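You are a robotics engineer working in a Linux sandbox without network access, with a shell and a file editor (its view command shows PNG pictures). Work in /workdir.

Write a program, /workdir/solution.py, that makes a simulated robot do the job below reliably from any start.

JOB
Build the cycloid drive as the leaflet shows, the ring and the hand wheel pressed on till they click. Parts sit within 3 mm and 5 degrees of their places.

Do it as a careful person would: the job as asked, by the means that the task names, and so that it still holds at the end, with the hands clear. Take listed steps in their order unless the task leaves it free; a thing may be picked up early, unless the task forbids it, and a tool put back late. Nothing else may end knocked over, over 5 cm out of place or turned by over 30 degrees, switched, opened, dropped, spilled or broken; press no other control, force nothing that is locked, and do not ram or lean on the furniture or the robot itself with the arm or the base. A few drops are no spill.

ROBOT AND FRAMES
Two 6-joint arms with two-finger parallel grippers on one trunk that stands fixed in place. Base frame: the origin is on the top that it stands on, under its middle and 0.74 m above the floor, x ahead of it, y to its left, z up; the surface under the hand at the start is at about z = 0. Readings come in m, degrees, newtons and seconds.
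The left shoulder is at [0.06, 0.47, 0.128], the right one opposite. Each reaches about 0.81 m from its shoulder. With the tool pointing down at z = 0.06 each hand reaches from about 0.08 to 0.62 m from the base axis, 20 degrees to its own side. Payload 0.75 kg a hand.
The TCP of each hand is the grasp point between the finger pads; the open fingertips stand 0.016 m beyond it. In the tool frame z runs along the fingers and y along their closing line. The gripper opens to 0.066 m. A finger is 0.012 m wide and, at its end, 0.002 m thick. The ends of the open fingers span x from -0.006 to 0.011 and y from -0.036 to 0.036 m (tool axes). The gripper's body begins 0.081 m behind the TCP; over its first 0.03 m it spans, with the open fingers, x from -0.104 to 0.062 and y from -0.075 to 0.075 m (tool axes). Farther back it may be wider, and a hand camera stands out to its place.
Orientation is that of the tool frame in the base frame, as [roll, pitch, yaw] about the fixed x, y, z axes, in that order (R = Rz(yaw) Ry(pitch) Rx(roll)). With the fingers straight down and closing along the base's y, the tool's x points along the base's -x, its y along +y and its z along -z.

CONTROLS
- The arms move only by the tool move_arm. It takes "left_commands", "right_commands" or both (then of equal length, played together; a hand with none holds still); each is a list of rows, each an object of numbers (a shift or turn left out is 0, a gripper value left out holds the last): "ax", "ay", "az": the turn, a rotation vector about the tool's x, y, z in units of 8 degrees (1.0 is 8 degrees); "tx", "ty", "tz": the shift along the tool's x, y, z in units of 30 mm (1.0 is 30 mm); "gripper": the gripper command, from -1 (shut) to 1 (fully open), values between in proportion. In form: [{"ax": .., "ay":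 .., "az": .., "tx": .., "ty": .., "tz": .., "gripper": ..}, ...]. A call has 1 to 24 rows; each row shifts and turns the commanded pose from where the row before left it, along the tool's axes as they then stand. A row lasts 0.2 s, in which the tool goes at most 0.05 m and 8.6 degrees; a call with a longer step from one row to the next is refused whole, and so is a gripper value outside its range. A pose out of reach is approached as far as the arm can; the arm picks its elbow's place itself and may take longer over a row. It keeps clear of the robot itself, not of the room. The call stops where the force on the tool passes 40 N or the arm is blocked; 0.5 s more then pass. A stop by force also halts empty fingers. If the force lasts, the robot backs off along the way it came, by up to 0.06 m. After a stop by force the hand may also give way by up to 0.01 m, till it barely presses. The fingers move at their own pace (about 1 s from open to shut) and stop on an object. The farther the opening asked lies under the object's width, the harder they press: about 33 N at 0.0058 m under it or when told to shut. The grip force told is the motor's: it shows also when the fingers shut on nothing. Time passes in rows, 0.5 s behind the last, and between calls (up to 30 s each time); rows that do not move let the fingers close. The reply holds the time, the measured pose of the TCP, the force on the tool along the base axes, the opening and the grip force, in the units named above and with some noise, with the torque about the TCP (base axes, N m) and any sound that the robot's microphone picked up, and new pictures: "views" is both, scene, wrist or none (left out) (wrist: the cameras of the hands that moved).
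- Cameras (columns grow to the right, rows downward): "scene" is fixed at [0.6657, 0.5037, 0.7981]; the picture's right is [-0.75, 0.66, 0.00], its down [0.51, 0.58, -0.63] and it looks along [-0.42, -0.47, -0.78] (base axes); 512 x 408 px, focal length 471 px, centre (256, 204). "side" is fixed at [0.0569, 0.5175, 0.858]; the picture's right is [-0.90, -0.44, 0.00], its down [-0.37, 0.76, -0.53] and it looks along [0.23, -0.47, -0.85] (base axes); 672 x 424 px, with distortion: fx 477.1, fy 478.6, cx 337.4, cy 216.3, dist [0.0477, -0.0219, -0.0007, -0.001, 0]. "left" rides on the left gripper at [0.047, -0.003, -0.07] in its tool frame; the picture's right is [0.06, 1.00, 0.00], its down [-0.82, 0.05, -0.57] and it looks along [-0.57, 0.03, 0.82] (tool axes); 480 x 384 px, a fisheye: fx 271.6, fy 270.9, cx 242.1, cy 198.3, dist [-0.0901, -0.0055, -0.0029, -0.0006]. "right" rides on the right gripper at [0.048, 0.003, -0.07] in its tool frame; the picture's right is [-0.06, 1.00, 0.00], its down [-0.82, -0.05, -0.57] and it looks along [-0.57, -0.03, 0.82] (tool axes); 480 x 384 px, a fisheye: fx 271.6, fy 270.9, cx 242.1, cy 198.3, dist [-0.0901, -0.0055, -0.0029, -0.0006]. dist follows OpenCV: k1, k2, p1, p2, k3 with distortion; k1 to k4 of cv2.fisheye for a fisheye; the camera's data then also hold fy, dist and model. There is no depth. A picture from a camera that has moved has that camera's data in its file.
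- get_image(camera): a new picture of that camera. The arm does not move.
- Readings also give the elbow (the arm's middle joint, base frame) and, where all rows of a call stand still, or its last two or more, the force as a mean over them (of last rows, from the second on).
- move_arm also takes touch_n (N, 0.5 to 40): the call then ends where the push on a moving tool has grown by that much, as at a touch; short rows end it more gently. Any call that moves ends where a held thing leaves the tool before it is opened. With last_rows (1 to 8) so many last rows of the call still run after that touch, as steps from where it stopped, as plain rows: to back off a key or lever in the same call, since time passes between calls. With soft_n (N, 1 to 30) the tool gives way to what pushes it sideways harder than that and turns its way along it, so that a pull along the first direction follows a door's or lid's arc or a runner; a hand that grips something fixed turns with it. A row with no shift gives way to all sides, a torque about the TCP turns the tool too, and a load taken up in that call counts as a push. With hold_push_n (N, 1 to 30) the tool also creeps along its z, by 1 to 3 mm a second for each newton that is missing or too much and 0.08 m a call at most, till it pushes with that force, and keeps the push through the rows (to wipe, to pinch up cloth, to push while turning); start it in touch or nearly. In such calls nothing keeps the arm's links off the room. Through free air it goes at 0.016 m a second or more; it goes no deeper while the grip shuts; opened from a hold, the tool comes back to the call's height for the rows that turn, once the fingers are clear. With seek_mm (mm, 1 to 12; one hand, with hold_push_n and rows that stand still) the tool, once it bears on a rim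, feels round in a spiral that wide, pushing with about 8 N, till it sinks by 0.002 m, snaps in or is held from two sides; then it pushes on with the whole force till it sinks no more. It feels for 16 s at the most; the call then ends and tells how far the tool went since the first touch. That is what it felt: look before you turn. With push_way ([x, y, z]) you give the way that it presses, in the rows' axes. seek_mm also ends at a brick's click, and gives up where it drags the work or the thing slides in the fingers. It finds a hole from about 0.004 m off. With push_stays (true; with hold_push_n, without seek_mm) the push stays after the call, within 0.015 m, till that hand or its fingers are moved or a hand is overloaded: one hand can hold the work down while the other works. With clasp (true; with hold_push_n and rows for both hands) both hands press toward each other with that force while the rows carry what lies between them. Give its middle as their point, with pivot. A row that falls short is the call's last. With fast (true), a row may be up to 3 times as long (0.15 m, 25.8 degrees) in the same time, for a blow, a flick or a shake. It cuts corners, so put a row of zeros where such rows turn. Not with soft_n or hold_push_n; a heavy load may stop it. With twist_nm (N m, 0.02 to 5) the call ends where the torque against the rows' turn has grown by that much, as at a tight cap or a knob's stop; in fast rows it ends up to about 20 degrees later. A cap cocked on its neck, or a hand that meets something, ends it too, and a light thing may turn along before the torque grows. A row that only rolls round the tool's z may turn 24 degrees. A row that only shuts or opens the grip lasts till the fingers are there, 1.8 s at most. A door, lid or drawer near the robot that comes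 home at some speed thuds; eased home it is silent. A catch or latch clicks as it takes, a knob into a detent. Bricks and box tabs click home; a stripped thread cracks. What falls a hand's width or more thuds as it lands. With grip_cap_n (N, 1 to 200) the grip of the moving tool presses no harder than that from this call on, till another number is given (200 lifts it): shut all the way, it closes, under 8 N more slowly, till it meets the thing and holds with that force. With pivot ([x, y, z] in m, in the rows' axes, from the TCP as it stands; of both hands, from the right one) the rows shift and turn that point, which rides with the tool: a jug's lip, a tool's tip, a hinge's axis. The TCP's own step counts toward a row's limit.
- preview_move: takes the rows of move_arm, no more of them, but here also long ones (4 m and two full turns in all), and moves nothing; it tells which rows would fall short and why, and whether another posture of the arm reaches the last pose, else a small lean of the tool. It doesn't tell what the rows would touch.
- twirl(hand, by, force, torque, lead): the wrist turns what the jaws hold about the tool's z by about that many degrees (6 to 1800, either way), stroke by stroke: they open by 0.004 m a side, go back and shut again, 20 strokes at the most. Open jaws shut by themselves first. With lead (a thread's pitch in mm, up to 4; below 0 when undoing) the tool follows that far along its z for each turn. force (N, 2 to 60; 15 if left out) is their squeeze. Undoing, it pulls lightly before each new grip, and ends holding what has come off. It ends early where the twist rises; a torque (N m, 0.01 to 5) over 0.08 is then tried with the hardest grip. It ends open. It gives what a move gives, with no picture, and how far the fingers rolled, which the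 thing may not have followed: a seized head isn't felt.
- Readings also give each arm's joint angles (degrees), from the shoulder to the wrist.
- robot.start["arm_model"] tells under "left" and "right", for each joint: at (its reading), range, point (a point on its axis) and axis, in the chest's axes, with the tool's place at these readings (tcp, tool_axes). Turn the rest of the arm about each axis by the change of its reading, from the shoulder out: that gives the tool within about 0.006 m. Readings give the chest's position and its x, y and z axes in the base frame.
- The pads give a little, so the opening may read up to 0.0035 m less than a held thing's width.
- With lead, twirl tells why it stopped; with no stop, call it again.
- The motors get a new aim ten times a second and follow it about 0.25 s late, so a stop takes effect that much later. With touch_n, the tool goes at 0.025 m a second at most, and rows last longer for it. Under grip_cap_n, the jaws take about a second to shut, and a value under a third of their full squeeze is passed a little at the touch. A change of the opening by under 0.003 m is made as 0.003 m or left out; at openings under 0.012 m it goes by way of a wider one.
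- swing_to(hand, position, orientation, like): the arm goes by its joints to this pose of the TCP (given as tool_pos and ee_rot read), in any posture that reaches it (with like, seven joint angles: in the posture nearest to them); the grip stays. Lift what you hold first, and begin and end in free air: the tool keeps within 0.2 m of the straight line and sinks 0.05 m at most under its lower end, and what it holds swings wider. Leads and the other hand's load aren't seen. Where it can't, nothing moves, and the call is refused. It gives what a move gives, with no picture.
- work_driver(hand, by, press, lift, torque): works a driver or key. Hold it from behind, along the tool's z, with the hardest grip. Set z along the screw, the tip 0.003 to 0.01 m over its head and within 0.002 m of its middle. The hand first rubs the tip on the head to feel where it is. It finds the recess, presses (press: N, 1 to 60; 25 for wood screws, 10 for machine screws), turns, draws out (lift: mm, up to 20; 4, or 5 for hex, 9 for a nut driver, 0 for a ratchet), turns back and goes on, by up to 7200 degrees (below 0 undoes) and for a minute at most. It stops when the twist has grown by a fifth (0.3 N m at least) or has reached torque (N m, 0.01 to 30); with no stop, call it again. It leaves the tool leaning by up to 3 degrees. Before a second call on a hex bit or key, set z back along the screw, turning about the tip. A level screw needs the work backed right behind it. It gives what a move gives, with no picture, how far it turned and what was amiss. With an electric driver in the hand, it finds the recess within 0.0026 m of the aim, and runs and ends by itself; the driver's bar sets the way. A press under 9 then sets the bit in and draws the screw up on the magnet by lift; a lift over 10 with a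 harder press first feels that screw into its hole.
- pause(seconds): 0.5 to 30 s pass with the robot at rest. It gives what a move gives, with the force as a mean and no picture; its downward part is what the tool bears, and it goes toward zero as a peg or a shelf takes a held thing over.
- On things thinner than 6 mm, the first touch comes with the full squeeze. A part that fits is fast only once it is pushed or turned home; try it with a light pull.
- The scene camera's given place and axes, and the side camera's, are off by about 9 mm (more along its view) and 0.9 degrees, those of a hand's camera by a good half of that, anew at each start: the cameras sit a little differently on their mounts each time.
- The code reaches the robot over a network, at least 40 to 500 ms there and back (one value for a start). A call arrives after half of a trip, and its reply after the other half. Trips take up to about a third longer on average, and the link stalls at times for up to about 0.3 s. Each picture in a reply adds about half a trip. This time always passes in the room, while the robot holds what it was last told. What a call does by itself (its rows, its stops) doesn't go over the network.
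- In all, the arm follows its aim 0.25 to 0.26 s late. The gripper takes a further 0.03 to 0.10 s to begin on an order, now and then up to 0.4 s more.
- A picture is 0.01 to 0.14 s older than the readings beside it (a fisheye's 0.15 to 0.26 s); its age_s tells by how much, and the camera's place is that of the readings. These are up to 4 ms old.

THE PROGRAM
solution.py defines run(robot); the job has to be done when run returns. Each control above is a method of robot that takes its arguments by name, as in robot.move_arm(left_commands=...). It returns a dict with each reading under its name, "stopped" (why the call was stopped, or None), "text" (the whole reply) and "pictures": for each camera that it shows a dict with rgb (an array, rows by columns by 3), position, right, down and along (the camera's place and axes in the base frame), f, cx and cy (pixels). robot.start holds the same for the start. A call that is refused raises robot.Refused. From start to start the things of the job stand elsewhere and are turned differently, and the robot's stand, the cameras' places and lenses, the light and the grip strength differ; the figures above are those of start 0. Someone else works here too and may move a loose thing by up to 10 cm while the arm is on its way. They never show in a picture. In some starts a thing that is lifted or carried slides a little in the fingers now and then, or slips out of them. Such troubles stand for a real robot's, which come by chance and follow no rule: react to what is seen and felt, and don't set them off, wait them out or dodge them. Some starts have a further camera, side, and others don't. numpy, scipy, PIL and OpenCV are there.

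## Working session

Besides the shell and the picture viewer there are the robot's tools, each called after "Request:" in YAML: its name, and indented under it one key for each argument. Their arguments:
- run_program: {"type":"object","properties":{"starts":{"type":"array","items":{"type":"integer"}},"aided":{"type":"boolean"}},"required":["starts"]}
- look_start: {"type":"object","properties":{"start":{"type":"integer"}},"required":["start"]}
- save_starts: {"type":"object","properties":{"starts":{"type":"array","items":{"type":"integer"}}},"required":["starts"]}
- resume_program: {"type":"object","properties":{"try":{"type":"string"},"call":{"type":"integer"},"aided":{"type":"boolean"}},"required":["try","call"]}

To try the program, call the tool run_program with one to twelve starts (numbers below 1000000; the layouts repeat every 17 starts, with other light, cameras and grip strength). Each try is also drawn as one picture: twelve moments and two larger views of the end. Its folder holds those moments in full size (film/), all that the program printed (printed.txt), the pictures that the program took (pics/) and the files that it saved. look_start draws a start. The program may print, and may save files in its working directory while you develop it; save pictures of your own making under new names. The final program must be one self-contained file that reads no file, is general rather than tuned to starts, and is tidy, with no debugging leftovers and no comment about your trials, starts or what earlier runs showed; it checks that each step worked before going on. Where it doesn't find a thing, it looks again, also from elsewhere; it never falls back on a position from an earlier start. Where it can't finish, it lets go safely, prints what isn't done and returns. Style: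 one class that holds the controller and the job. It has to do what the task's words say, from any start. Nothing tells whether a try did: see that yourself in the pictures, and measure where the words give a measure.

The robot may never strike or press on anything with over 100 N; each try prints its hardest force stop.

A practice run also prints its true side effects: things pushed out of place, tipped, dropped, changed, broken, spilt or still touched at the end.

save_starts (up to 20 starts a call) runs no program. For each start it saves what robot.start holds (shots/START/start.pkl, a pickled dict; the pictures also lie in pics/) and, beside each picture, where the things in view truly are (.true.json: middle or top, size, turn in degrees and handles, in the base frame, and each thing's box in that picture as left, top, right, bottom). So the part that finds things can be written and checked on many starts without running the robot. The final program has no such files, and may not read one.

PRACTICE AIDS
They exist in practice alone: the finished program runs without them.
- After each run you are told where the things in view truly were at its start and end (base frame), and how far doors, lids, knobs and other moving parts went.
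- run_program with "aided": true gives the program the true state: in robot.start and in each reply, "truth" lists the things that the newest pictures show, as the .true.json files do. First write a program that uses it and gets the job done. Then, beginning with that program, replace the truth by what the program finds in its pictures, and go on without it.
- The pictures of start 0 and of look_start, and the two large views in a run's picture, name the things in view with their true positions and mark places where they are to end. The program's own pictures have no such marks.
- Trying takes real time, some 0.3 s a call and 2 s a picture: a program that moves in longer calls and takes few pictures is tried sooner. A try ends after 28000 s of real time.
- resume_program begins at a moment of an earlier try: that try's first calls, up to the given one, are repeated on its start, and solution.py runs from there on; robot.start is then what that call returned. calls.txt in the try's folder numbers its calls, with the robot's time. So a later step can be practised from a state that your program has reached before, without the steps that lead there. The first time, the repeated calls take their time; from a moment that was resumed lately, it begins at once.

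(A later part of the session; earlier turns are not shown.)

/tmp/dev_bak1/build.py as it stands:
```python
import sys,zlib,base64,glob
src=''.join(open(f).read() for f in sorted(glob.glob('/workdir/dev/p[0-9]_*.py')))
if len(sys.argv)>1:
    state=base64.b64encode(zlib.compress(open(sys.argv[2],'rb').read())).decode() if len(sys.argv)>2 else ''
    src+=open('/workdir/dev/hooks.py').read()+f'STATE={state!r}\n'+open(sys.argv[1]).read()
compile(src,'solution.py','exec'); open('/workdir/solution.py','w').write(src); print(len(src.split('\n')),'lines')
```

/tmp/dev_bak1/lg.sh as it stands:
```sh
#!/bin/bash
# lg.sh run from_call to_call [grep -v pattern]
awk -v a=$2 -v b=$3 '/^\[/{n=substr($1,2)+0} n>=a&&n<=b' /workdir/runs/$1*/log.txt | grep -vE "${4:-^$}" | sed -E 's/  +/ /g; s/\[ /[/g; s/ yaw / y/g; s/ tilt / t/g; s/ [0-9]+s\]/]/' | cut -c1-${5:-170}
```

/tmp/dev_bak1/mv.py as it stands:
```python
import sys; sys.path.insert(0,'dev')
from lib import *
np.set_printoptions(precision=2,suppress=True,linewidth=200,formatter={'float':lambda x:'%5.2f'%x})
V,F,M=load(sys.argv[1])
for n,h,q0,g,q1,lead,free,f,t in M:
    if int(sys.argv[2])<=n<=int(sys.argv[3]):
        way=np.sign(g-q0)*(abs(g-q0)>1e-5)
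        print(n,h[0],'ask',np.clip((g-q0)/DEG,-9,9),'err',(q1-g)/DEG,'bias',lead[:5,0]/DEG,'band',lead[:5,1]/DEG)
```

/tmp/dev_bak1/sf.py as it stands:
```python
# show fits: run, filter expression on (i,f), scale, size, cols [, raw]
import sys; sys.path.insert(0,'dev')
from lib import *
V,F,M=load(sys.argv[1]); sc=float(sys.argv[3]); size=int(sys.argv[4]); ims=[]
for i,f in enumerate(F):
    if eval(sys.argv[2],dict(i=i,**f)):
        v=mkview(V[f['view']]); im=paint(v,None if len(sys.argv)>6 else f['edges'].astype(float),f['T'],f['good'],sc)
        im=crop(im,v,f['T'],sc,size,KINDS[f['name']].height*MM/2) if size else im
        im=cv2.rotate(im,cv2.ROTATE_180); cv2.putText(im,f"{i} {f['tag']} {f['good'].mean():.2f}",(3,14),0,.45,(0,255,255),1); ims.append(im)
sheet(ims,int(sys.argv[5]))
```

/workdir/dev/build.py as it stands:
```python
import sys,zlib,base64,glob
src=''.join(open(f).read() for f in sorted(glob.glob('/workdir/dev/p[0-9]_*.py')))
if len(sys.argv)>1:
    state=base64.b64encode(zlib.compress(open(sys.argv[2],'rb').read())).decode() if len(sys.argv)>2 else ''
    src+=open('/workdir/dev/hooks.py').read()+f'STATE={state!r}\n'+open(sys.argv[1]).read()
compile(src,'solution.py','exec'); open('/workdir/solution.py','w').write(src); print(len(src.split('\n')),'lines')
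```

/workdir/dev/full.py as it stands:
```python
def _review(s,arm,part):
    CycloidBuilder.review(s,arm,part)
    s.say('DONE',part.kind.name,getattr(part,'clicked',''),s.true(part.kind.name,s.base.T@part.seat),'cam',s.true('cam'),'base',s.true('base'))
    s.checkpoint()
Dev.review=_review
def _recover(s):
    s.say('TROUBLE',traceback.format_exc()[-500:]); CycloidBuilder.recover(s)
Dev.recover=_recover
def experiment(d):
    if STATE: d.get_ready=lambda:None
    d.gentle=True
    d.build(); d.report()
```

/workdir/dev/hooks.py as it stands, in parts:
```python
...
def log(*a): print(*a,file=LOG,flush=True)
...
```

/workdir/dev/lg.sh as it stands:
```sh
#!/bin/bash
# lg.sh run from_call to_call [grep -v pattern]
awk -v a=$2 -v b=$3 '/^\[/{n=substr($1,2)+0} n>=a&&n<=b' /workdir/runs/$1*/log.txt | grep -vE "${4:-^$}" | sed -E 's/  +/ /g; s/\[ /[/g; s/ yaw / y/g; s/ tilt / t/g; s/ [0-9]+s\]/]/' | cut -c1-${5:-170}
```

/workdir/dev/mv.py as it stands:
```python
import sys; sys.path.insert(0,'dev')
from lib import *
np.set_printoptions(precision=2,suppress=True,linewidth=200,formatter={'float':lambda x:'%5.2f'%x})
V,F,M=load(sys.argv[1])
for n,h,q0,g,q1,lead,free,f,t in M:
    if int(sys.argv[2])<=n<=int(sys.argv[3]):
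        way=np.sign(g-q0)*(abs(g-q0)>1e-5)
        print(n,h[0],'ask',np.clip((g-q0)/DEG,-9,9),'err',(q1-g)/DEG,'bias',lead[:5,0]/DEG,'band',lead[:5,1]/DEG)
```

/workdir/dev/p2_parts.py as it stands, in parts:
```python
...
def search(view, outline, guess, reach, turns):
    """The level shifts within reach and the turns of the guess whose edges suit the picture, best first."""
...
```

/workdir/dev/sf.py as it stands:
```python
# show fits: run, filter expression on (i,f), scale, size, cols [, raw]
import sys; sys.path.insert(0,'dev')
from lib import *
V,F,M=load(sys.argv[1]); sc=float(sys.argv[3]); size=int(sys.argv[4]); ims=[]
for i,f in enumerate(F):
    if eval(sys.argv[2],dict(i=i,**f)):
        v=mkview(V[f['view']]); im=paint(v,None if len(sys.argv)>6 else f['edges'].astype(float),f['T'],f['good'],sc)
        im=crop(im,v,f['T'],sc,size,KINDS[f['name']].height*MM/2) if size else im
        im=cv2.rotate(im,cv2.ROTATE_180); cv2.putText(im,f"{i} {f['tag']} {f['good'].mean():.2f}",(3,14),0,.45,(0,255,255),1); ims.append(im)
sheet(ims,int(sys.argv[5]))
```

```bash
cd /workdir; cat > dev/drift.py <<'E'
import re,glob,sys
for run in sorted(glob.glob(f'runs/{sys.argv[1]}_start*')):
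    L=open(run+'/log.txt').read(); out=[]; by=None
    for l in L.split('\n'):
        m=re.search(r'base TRUE \[[^]]*\] yaw (\S+)',l)
        if m: by=float(m.group(1))
        w=lambda y:'%+d'%((float(y)-by+180)%360-180)
        m=re.search(r'DONE (\w+) (\S*).* cam TRUE \[[^]]*\] yaw (\S+)',l)
        if m and m.group(1)!='roller': out.append('%s%s%s'%(m.group(1)[:2].upper(),'*'*(m.group(2)=='True'),w(m.group(3))))
        m=re.search(r'CAMTURN (\S+) TRUE \[[^]]*\] yaw (\S+)',l)
        if m: out.append('(est %s true %s)'%(m.group(1),w(m.group(2))))
        m=re.search(r'lower (flange|wheel).*TRUE \[[^]]*\] yaw (\S+)',l)
        if m: out.append(m.group(1)[0]+w(m.group(2)))
    print(run[-3:],' '.join(out))
E
python3 dev/drift.py 019; for s in 102 114 118; do echo == $s; for n in $(grep TROUBLE runs/019_start$s/log.txt | sed -E 's/^\[([0-9]+).*/\1/'); do dev/lg.sh 019_start$s $((n-6)) $((n+4)) "CHECK|settle" 150 | grep -E "^\[" | grep -v TROUBLE; echo; done; done
```

```text
102 CA-2 BE-3 DI-1 (est -2.3 true -1) (est 0.3 true +2) f+2 FL+1 RI+0 RI*+1 w+0 WH+0 WH*+0
103 CA+1 BE+1 DI+1 (est 1.1 true +1) f+0 FL+0 RI+0 RI*+0 w+0 WH+0 WH*+1
105 CA+0 BE+5 DI-10 (est -7.0 true -10) (est -1.7 true -3) (est 0.1 true -1) f-1 FL-3 RI-3 RI*-3 w-2 w-2 WH-2 WH*-2
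108 
113 CA-3 BE+3 DI+5 (est 5.3 true +5) (est 0.4 true -1) f+0 FL+2 RI+2 RI*+2 w+2 WH+2 WH*+2
114 CA+8 BE+7 DI-18 (est -17.0 true -18) (est -1.6 true -1) (est -0.4 true +0) f+1 f+1 f+1 f+1 f+0 FL-2 RI-2 RI*-2 w-2 w-2 w-2 w-2 w-2 WH-2 WH*-2
115 CA+0 BE+3 DI-4 (est -5.5 true -4) (est 0.9 true +1) f+1 f+1 f+1 f+1 f+1 f+1 f+1 FL+0 RI+0 RI*+0 w+0 w+0 WH+0 WH*+0
116 CA+2 BE-4 DI+1 (est -0.4 true +1) f+1 FL+1 RI+1 RI*+1 w+0 WH+0 WH*+1
117 CA-3 BE-6 DI-8 (est -7.2 true -8) (est -0.9 true -1) f-1 f-2 FL-1 RI-1 RI*-1 w-1 w-1 w-1 w-1 w+1 w+1 w+2 w+2 w+3 w+3 w+1 w+1 w+8 w+7 w+8 w+8 w+9 w+9 w+8 w+9 WH+9 WH*+9
118 CA+1 BE+0 DI+5 (est 5.3 true +5) (est 3.2 true +1) (est -0.6 true -2) f-2 f-2 f-2 FL-1 RI-1 RI*-1 w-2 WH-2 WH*-2
121 
123 CA+0 BE+1 DI+2 (est 3.1 true +2) (est 0.8 true -1) f-1 f-1 f-1 FL-1 RI-1 RI*-1 w-1 WH-1 WH*+0
== 102
[465] fit#125 held disc v104 0.88/417 d [-0.03 -0.01 0.14 -0.42 0. 0.04] [283.9 -20.8 31.9] y-30.7 t0.4 TRUE [286. -21. 31.] y-90.0 t0
[465] fit#126 acc base v104 0.65/172 d [0.29 0.02 0.21 -0.16 0.19 -0.04] [283.2 -17.5 0.2] y-90.6 t0.2 TRUE [285. -17. 0.] y-90.0 t0
[470] lower disc push 5: [0.89 0.06 -3.66] F [-0.9, -0.3, -0.3] 
[471] fit#127 held disc v105 0.86/414 d [0.02 -0.01 -0.01 0. -0.12 -0.03] [283.5 -20.2 24.7] y-30.4 t0.5 TRUE [286. -21. 23.] y-90.0 t1
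[471] fit#128 acc base v105 0.60/172 d [-0.17 -0.24 0.27 -0.06 0.16 0.05] [282.9 -17.1 0.3] y-90.6 t0.2 TRUE [285. -17. 0.] y-90.0 t0

== 114
[298] fit#84 held roller v72 0.63/57 d [-0.05 -0.2 -0.15 -0.04 0.14 -0. ] [318.7 88.6 -0.3] y-0.0 t0.1 TRUE [320. 88. 0.] y-146.0 t0
[299] picked True 0.0148
[302] fit#85 held roller v73 0.46/56 d [-0.05 -0.01 -0.01 -0.15 0.15 0. ] [365.3 -47. 48.3] y5.5 t0.5 TRUE [364. -48. 47.] y-141.0 t1
[302] fit#86 acc base v73 0.63/137 d [-1.31 -0.26 0.62 0.08 0.2 0.29] [346.7 -4.7 0.6] y85.7 t0.2 TRUE [346. -5. 0.] y85.0 t0
[304] fit#87 held roller v74 0.57/58 d [-0.04 -0.09 -0.16 0.5 -0.35 -0. ] [363.3 -46.6 40.4] y5.8 t0.1 TRUE [363. -47. 39.] y-140.0 t1
[304] fit#88 acc base v74 0.57/141 d [0.01 0.21 0.76 -0.05 0.27 -0.12] [346.5 -4.6 0.8] y85.6 t0.3 TRUE [346. -5. 0.] y85.0 t0

== 118
[302] fit#83 held roller v77 0.59/56 d [0.01 -0.09 -0.22 -0.11 -0.64 -0. ] [372.9 153.4 -0.1] y0.0 t0.7 TRUE [367. 159. 0.] y151.0 t0
[303] picked True 0.0145
[306] fit#84 held roller v78 0.42/57 d [0.04 0.13 -0.02 1.23 -0.29 0. ] [402.5 13.9 48.3] y23.6 t1.3 TRUE [398. 20. 48.] y175.0 t0
[306] fit#85 acc base v78 0.78/129 d [0.77 -0.19 0.4 -0.11 0.16 0.07] [375.1 48.8 0.4] y-106.5 t0.2 TRUE [370. 55. 0.] y-106.0 t0
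[308] fit#86 held roller v79 0.38/56 d [0.1 0.15 -0.11 0.9 0.13 0. ] [401. 11.6 38.5] y23.7 t1.6 TRUE [396. 18. 39.] y175.0 t1
[308] fit#87 acc base v79 0.57/128 d [0.04 0.05 0.24 -0.06 0.1 0.01] [375.2 48.7 0.2] y-106.4 t0.1 TRUE [370. 55. 0.] y-106.0 t0

[339] fit#93 held roller v85 0.43/56 d [0.01 -0.07 0.12 -0.14 0.51 -0. ] [401.4 12.2 46.4] y103.5 t0.2 TRUE [397. 18. 46.] y-105.0 t0
[339] fit#94 acc base v85 0.64/124 d [0.14 0.14 0.53 -0.04 0.14 -0.23] [375.2 48.6 0.5] y-106.7 t0.1 TRUE [370. 55. 0.] y-106.0 t0
[344] fit#95 held roller v86 0.43/56 d [-0.01 -0.08 -0.06 -0.28 0.82 -0. ] [401.2 10.6 40.7] y103.3 t0.7 TRUE [396. 17. 40.] y-105.0 t1
[344] fit#96 acc base v86 0.54/122 d [-0.28 0.11 0.39 -0.05 0.04 0.09] [375.4 48.8 0.4] y-106.6 t0.1 TRUE [370. 55. 0.] y-106.0 t0
```

```bash
cd /workdir; for s in 102 114; do grep -E "acc base" runs/019_start$s/log.txt | sed -E 's/  +/ /g; s/\[ /[/g' | awk '{k=$(NF-6) $(NF-5); print $1,$(NF-6),$(NF-5)}' | awk '{x=$2; gsub(/\[/,"",x); if (NR==1|| (x-px)^2+($3-py)^2>9) print; px=x; py=$3}'; done; dev/lg.sh 019_start102 113 135 "CHECK|settle" 150 | head -20; python3 dev/sf.py 019_start118 "i in (84,85,86,87,93,96)" 2.5 520 3
```

```text
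[50 [311. -31.
[57 [285. -16.
[50 [344. -35.
[57 [346. -5.
[113] fit#21 held roller v34 0.74/53 d [-0.13 -0.02 0.04 -0.17 0.01 -0. ] [303.6 23.8 45.8] y-1.2 t0.2 TRUE [305. 24. 45.] y122.0 t1
[113] fit#22 acc base v34 0.87/213 d [0.06 0.23 -0.18 -0.1 -0.05 -0.06] [283.5 -16.4 -0.2] y-91.1 t0.1 TRUE [285. -16. 0.] y-91.0 t0
[115] fit#23 held roller v35 0.75/53 d [-0. -0.01 0.13 -0.03 -0.18 0. ] [304. 23.3 38.7] y-1.1 t0.1 TRUE [305. 23. 37.] y122.0 t1
[115] fit#24 acc base v35 0.85/204 d [0.22 0.11 -0.21 -0.13 0.12 -0.01] [283.6 -16.6 -0.2] y-91.1 t0.2 TRUE [285. -16. 0.] y-91.0 t0
[116] lower roller push 5: [0.17 -0.06 -0.57] F [-1.6, 3.2, 0.5] 
[117] lower roller push 8: [0.21 0.03 -0.87] F [-2.7, 5.5, 7.0] 
[119] fit#25 held roller v36 0.74/53 d [-0.14 0.08 0.28 0.35 0.19 0. ] [303.6 22.9 39.4] y-1.2 t0.3 TRUE [305. 23. 38.] y122.0 t2
[119] fit#26 acc base v36 0.85/204 d [0.05 -0.24 -0.25 -0.13 0.02 -0.01] [283.3 -16.5 -0.2] y-91.1 t0.1 TRUE [285. -17. 0.] y-91.0 t0
[123] lower roller push 5: [3.07 -0.36 1.48] F [-0.5, -0.4, 4.8] 
[124] lower roller push 8: [3.27 -0.32 1.49] F [3.0, -3.9, 8.1] 
[127] fit#27 held roller v37 0.75/53 d [-0.04 0.02 0.06 0.09 0.03 0. ] [303.2 23.2 40.9] y-0.9 t0.2 TRUE [305. 23. 39.] y122.0 t2
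[127] fit#28 acc base v37 0.86/206 d [0.13 -0.07 -0.3 -0.12 0.09 0.02] [283.3 -16.6 -0.3] y-91.1 t0.2 TRUE [285. -17. 0.] y-91.0 t0
[134] lower roller push 5: [0.62 -0.15 -0.26] F [-1.9, 4.3, 4.4] 
[135] lower roller push 8: [-0.05 -0.18 -7.16] F [0.4, 1.5, -0.1] 
```

View /workdir/dev/g.png

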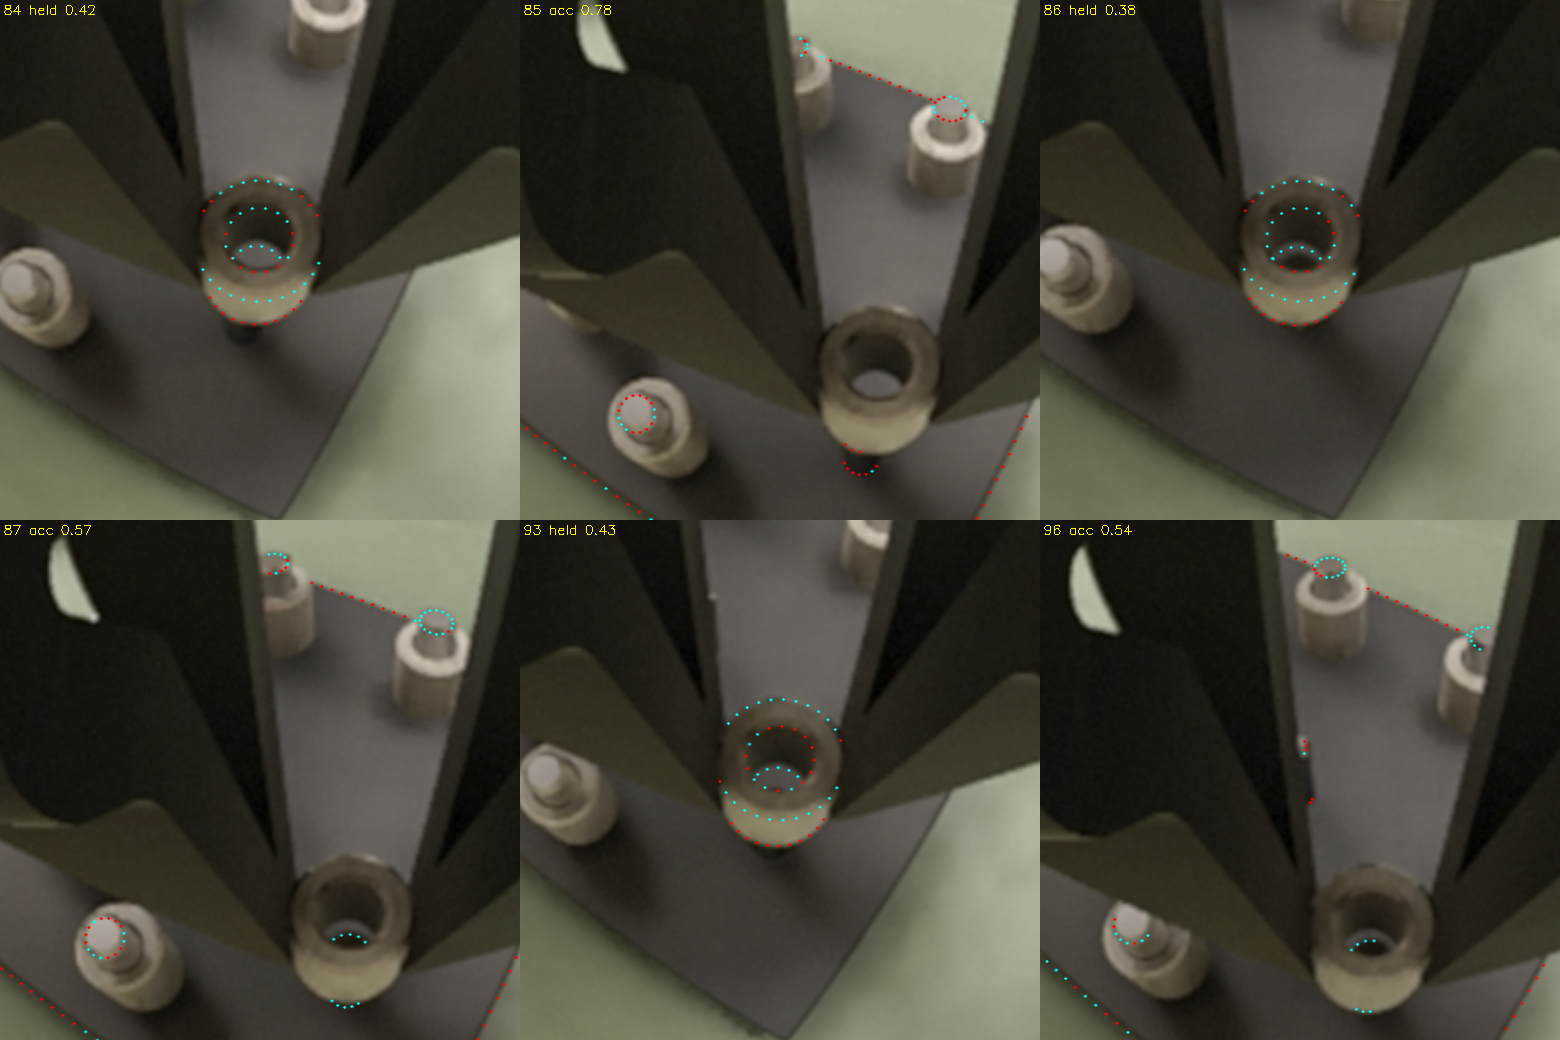

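```bash
cd /workdir; n=$(grep "PICK wheel" runs/019_start117/log.txt | head -1| sed -E 's/^\[([0-9]+).*/\1/'); dev/lg.sh 019_start117 $n $((n+60)) "CHECK|TEXT" 150 | head -40;  python3 dev/sf.py 019_start117 "name=='wheel' and tag=='held' and i%8==0" 3 520 3
```

```text
[661] fit#190 acc base v147 0.90/216 d [-0.34 0.22 0.68 0.09 0.07 -0.03] [395.8 -69.7 0.7] y91.0 t0.1 TRUE [398. -72. 0.] y91.0 t0
[661] fit#191 insp ring v147 0.90/375 d [-0.08 -0.01 0.3 -0.06 -0.25 -0.1 ] [395.8 -69.6 29. ] y-12.0 t0.2 TRUE [398. -72. 28.] y-115.0 t0
[661] INSPECT ring [-0.1 -0. 0.3] y-0.1 t0.3
[661] DONE ring True TRUE [398. -72. 28.] y-115.0 t0 cam TRUE [398. -68. 10.] y90.0 t0 base TRUE [398. -72. 0.] y91.0 t0
[661] PICK wheel right cost 0.0 [242.2 -70.3 0. ] y-9.9 t0.0 lean 0 to [396. -70. 41.]
[665] fit#192 acc wheel v148 0.98/96 d [0.29 -0.03 0.67 0.08 -0.01 1.34] [241.9 -70.3 0.7] y-9.9 t0.1 TRUE [244. -72. 0.] y-10.0 t0
[667] settle True 1 [-0.1 0.17 0.42] [0.07 0.23 -0.03]
[668] fit#193 acc wheel v149 0.97/96 d [-0.31 0.16 0.18 0. 0.03 -0.05] [241.8 -70.1 0.2] y-10.0 t0.0 TRUE [244. -72. 0.] y-10.0 t0
[671] settle True 3 [0.19 -0.27 -0.1 ] [-0.15 0.26 -0.17]
[672] lower hand push 5: [0.84 -0.08 -5. ] F [1.0, 1.9, 0.4] 
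[673] settle True 1 [0.44 0.62 -0.01] [0.24 0.15 0.01]
[674] fit#194 acc wheel v150 0.97/96 d [0.05 -0.05 0.3 -0.01 0.05 -0.01] [242. -70.3 0.3] y-10.0 t0.0 TRUE [244. -72. 0.] y-10.0 t0
[676] fit#195 held wheel v151 0.73/96 d [-0.17 0.1 -0.13 -0.16 -0.07 0.24] [241.9 -69.8 0.2] y-9.7 t0.2 TRUE [244. -72. 0.] y-10.0 t0
[677] picked True 0.0376
[680] fit#196 held wheel v152 0.67/94 d [0.12 -0. -0.09 -0.06 0. -0.06] [396.8 -69.5 65.8] y-89.1 t0.0 TRUE [399. -72. 66.] y-90.0 t0
[680] fit#197 acc base v152 0.90/163 d [0.56 -0.23 0.14 -0. -0.1 0.15] [396. -69.1 0.1] y91.1 t0.1 TRUE [398. -72. 0.] y91.0 t0
[681] settle True 1 [0.35 0.77 0.12] [0.24 0.08 0.04]
[682] fit#198 held wheel v153 0.63/92 d [0.21 0. -0.21 -0.01 -0.7 -0.05] [396.4 -68.6 56.2] y-88.9 t0.4 TRUE [398. -71. 57.] y-89.0 t1
[682] fit#199 acc base v153 0.83/164 d [0.05 0.18 0.2 -0.05 0.02 -0. ] [395.8 -69.1 0.2] y91.1 t0.1 TRUE [398. -72. 0.] y91.0 t0
[687] settle False 5 [0.85 1.12 1.58] [0.13 -0.2 -0.13]
[690] lower wheel push 5: [0.89 0.18 -1.31] F [0.6, 0.1, 4.6] TRUE [398. -69. 10.] y90.0 t1
[692] lower wheel push 8: [1.94 0.51 -1.99] F [1.0, 1.9, 3.0] TRUE [398. -68. 10.] y90.0 t0
[695] settle True 2 [-0.16 0.55 1.38] [0.21 -0.4 -0.23]
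[696] fit#200 held wheel v154 0.64/96 d [-0.6 -0.13 0.49 -0.65 -0.45 0.16] [395.5 -68.5 60.4] y-88.8 t11.7 TRUE [398. -72. 57.] y-90.0 t7
[696] fit#201 acc base v154 0.86/155 d [0.1 0.29 0.11 -0.04 -0.07 -0.02] [395.6 -69. 0.1] y91.1 t0.1 TRUE [398. -72. 0.] y91.0 t0
[701] settle False 5 [-0.7 0.24 0.53] [0.17 0.01 0.06]
[703] lower wheel push 5: [1.7 0.34 -1.48] F [-0.1, -0.8, 2.7] TRUE [398. -69. 10.] y90.0 t1
[705] lower wheel push 8: [2.05 0.43 -1.59] F [-1.4, -1.8, 4.4] TRUE [398. -68. 10.] y90.0 t1
[708] settle True 2 [0.69 0.01 0.01] [-0.36 -0.44 -0.04]
[709] fit#202 held wheel v155 0.53/96 d [0.17 -0.04 -0.15 0.04 -0.83 -0.23] [396.3 -69.1 56.1] y-89.2 t1.3 TRUE [398. -70. 48.] y-90.0 t19
[709] fit#203 acc base v155 0.81/130 d [-0.22 0.05 -0.49 -0.03 0.19 -0.04] [395.8 -69.3 -0.5] y91.1 t0.2 TRUE [398. -72. 0.] y91.0 t0
[714] settle False 5 [0.13 0.62 1.39] [-0.21 -0.44 0.09]
[717] lower wheel push 5: [0.73 0.67 -1. ] F [0.2, 0.0, 0.7] TRUE [398. -69. 10.] y92.0 t1
[719] lower wheel push 8: [1.66 0.93 -1.21] F [0.0, 1.4, 6.7] TRUE [398. -68. 10.] y92.0 t0
```

View /workdir/dev/g.png

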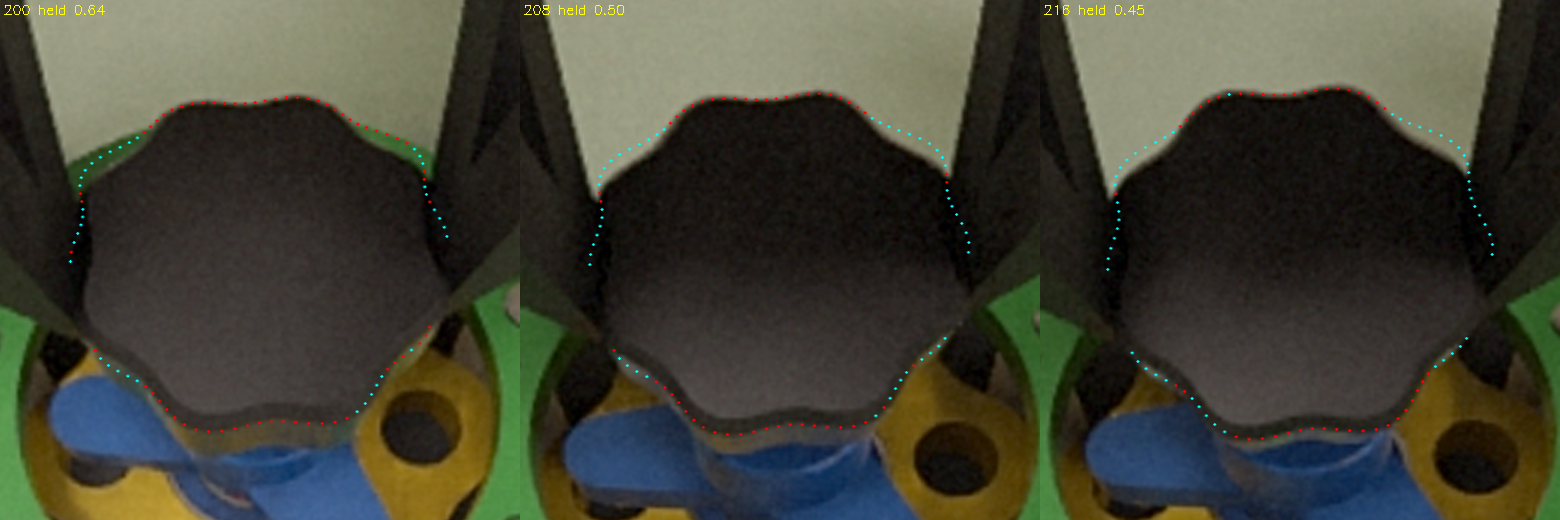

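```bash
cd /workdir; cat > dev/pecks.py <<'E'
import re,glob,sys,numpy as np,collections
np.set_printoptions(precision=2,suppress=True,linewidth=200)
S=collections.defaultdict(list); sett=collections.Counter(); first=[]
vec=lambda s:np.array(s.split(),float)
for pat in sys.argv[1:]:
  for run in sorted(glob.glob(f'runs/{pat}_start*')):
    L=open(run+'/log.txt').read().split('\n'); tries=0; last=None; kind=None
    for i,l in enumerate(L):
        m=re.search(r'PICK (\w+)',l)
        if m: kind=m.group(1); tries=0
        m=re.search(r'settle (\w+) (\d+) \[([^]]*)\]',l)
        if m: last=(m.group(1)=='True',int(m.group(2)),vec(m.group(3))); sett[(m.group(1),min(int(m.group(2)),6))]+=1
        m=re.search(r'lower (\w+) push ([58]): \[([^]]*)\]',l)
        if m:
            e=vec(m.group(3)); ok=e[2]<-2
            if m.group(2)=='5': tries+=1; e5=e
            if ok or m.group(2)=='8':
                name=m.group(1) if m.group(1)!='hand' else 'hand-'+kind
                if tries==1: first.append((name,ok,last[0],np.hypot(*last[2][:2]),*e5,m.group(2)))
            if ok: S[name].append(tries); tries=0
for k,v in S.items(): print(k,len(v),'first %.2f'%np.mean(np.array(v)==1),sorted(x for x in v if x>1))
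print(sorted(sett.items()))
F=[f for f in first if not f[0].startswith('hand')]
for ok in (True,False):
    a=np.array([f[2:7] for f in F if f[1]==ok],float); print('ok' if ok else 'fail',len(a),'settled',a[:,0].mean(),'resid',a[:,1].mean(),'mean',a[:,2:].mean(0),'std',a[:,2:].std(0))
print(' | '.join('%s %d %.1f %.1f %.1f'%(f[0][:3],f[2],f[4],f[5],f[6]) for f in F if not f[1]))
E
python3 dev/pecks.py 018 019; python3 dev/mv.py 019_start117 681 703
```

```text
hand-roller 175 first 1.00 []
roller 167 first 0.96 [2, 2, 2, 2, 2, 2, 3]
hand-cam 21 first 1.00 []
cam 20 first 0.70 [2, 2, 2, 2, 2, 3]
hand-bearing 21 first 1.00 []
bearing 40 first 0.90 [2, 2, 3, 6]
hand-disc 21 first 1.00 []
disc 41 first 0.88 [2, 2, 2, 3, 3]
hand-flange 19 first 1.00 []
flange 10 first 0.60 [2, 2, 3, 4]
hand-ring 10 first 1.00 []
ring 10 first 0.30 [2, 2, 3, 5, 5, 5, 13]
hand-wheel 10 first 1.00 []
wheel 10 first 0.80 [3, 10]
[(('False', 4), 23), (('False', 5), 144), (('True', 0), 226), (('True', 1), 838), (('True', 2), 314), (('True', 3), 129), (('True', 4), 60)]
ok 263 settled 0.7300380228136882 resid 0.42167241493067936 mean [ 0.06 -0.04 -4.79] std [0.54 0.34 1.86]
fail 35 settled 0.5714285714285714 resid 0.4745826568816891 mean [ 1.6  -0.06  0.03] std [0.85 0.49 0.9 ]
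rol 1 0.6 -1.1 -0.1 | rol 1 2.4 -0.6 -0.2 | rol 1 2.0 -0.1 0.5 | cam 0 2.4 -0.2 -0.1 | bea 1 1.7 0.4 -0.9 | dis 0 1.1 -0.4 1.1 | rol 1 0.2 -0.1 -0.6 | rol 1 1.2 -0.1 -0.1 | rol 0 2.5 0.5 -0.7 | cam 1 1.9 -0.3 -0.2 | dis 1 1.0 -0.5 1.1 | rin 1 0.8 -0.1 0.4 | cam 1 2.9 0.8 1.6 | bea 0 1.2 -0.1 -0.4 | dis 0 0.8 -0.4 -0.4 | rin 0 0.9 -0.1 1.0 | rol 0 0.8 0.6 -0.1 | fla 0 1.9 0.3 -0.1 | rin 0 1.6 -0.1 1.7 | whe 0 2.7 0.3 -1.1 | bea 1 1.6 -1.0 -1.9 | dis 1 0.3 -0.1 0.2 | fla 1 2.3 -0.8 -1.4 | rin 0 0.8 0.0 0.8 | cam 1 1.8 -0.5 0.2 | rin 1 0.4 0.0 0.5 | cam 1 3.5 1.5 0.7 | rin 0 0.7 0.2 0.6 | whe 0 0.9 0.2 -1.3 | cam 1 2.1 0.1 1.3 | dis 0 1.0 0.3 0.9 | fla 1 2.0 -0.3 -1.3 | rin 1 2.6 -0.6 1.0 | bea 1 2.6 -0.1 -0.9 | fla 0 2.9 -0.0 -0.9
681 r ask [ 0.00  0.29  1.37  0.21 -1.72 -0.29] err [ 0.00  0.07 -0.14  0.05 -0.05 -0.04] bias [-0.01 -1.44 -0.38  0.04 -0.06] band [ 0.11  1.16  0.36  0.11  0.24]
683 r ask [ 0.00  0.00  0.00  0.05  0.19 -0.02] err [ 0.01  0.00 -0.07 -0.05 -0.13  0.03] bias [-0.01 -1.47 -0.36  0.03 -0.06] band [ 0.11  1.14  0.39  0.10  0.23]
684 r ask [ 0.00 -0.43  1.02  0.03 -0.95 -0.03] err [ 0.01  0.25 -0.18 -0.07  0.00  0.05] bias [-0.01 -1.46 -0.35  0.04 -0.04] band [ 0.11  1.14  0.39  0.11  0.25]
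685 r ask [ 0.00 -0.25  0.00  0.05  0.22 -0.03] err [ 0.01  0.02  0.50 -0.05 -0.49  0.05] bias [-0.01 -1.57 -0.33  0.04 -0.04] band [ 0.11  1.25  0.41  0.11  0.25]
686 r ask [ 0.00 -0.02 -0.32  0.02  0.27 -0.03] err [-0.02 -0.02  0.32 -0.00 -0.09  0.01] bias [-0.01 -1.58 -0.33  0.04  0.01] band [ 0.11  1.25  0.41  0.11  0.31]
687 r ask [ 0.00  0.02 -0.32  0.05  0.09 -0.04] err [-0.00  0.05 -0.39  0.03  0.11  0.12] bias [-0.01 -1.58 -0.45  0.04  0.02] band [ 0.11  1.25  0.54  0.11  0.32]
688 r ask [ 0.00  0.30  1.22 -0.02 -1.30 -0.13] err [ 0.03 -0.29 -0.10  0.06 -0.05  0.06] bias [-0.01 -1.58 -0.37  0.04  0.01] band [ 0.11  1.25  0.45  0.11  0.31]
689 r ask [ 0.00  0.32  0.16 -0.15 -0.04 -0.01] err [-0.01 -0.42  0.03  0.06 -0.11  0.02] bias [-0.01 -1.58 -0.37  0.04  0.01] band [ 0.11  1.25  0.45  0.11  0.31]
691 r ask [ 0.00  0.57  0.29 -0.05 -0.36 -0.04] err [ 0.06 -0.66  0.02 -0.02 -0.28  0.12] bias [-0.01 -1.58 -0.37  0.04  0.01] band [ 0.11  1.25  0.45  0.11  0.31]
693 r ask [ 0.00 -0.24 -0.56 -0.00  0.80  0.00] err [ 0.00 -0.17 -0.02 -0.02  0.05  0.10] bias [-0.01 -1.57 -0.36  0.04  0.01] band [ 0.11  1.25  0.45  0.11  0.31]
694 r ask [ 0.00  0.49 -0.77 -0.11  1.34 -0.12] err [-0.03 -0.30  0.30 -0.06  0.17 -0.29] bias [-0.01 -1.58 -0.37  0.04  0.01] band [ 0.11  1.25  0.45  0.11  0.31]
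695 r ask [ 0.00  0.00  0.00  0.13 -0.46  0.25] err [ 0.03 -0.06  0.07  0.06 -0.15  0.25] bias [-0.01 -1.50 -0.40  0.04  0.00] band [ 0.11  1.32  0.49  0.10  0.30]
697 r ask [ 3.10  8.68 -9.00 -7.45  9.00  3.45] err [ 0.04 -0.15  0.13  0.10 -0.13 -0.12] bias [-0.01 -1.60 -0.44  0.04  0.02] band [ 0.11  1.39  0.49  0.10  0.29]
698 r ask [ 0.00  0.00  0.00 -0.18  0.04  0.18] err [-0.03 -0.01  0.03  0.16 -0.19 -0.10] bias [-0.01 -1.59 -0.44  0.04  0.02] band [ 0.11  1.40  0.49  0.10  0.29]
699 r ask [ 0.00  0.00  0.00 -0.10  0.15  0.07] err [ 0.04 -0.05  0.02  0.02  0.20 -0.05] bias [-0.01 -1.59 -0.44  0.02  0.02] band [ 0.11  1.40  0.49  0.12  0.29]
700 r ask [ 0.00  0.00  0.00 -0.11 -0.19  0.10] err [-0.02  0.02 -0.04 -0.08 -0.02 -0.03] bias [-0.01 -1.59 -0.44  0.02  0.00] band [ 0.11  1.40  0.49  0.12  0.27]
701 r ask [ 0.00  0.00  0.00  0.13  0.06 -0.00] err [ 0.00 -0.04  0.16  0.17 -0.11 -0.06] bias [-0.01 -1.59 -0.44  0.03  0.01] band [ 0.11  1.40  0.49  0.11  0.27]
702 r ask [ 0.00  0.49  0.76 -0.18 -1.10  0.22] err [ 0.08 -0.12 -0.48 -0.09  0.17 -0.06] bias [-0.01 -1.59 -0.44  0.02  0.01] band [ 0.11  1.40  0.49  0.10  0.28]
```

```bash
cd /workdir && ls dev runs | head -100 && wc -l dev/p*.py dev/full.py dev/hooks.py dev/build.py
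```

```text
dev:
base0.py
basefits.pkl
basefits2.pkl
basefits3.pkl
build.py
camdata.py
camest.py
camest2.py
camsets.pkl
camtab.py
colours.py
drift.py
e1.py
e2.py
e3.py
e4.py
e5.py
e6.py
e7.py
errmodel.py
fitbase.py
fitbase2.py
fitbase3.py
fitfinger.py
fitshape.py
full.py
g.png
grid.py
hooks.py
kin0.py
lg.sh
lib.py
m0.png
m1.png
mont.py
mv.py
p1_tools.py
p2_parts.py
p3_class.py
p4_job.py
pecks.py
plan_test.py
plot.py
sf.py
showlog.py
steps.py
survey.py
survey.txt
t1.py
t2.py
vis0.py

runs:
002_start1
003_start3
004_start1
005_start1
006_start3
007_start0
007_start13
008_start19
008_start20
008_start24
009_start0
009_start5
010_start1
010_start6
011_start1
011_start6
012_start1
013_start1
014_start1
015_start1
016_start1
017_start11
017_start15
017_start2
017_start3
017_start4
017_start5
017_start7
017_start9
018_start102
018_start103
018_start104
018_start105
018_start106
018_start107
018_start108
018_start109
018_start110
018_start111
018_start112
018_start113
019_start102
019_start103
019_start105
019_start108
019_start113
  425 dev/p1_tools.py
  243 dev/p2_parts.py
  473 dev/p3_class.py
  403 dev/p4_job.py
   26 dev/pecks.py
   33 dev/plan_test.py
   13 dev/plot.py
   12 dev/full.py
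   97 dev/hooks.py
    6 dev/build.py
 1731 total
```

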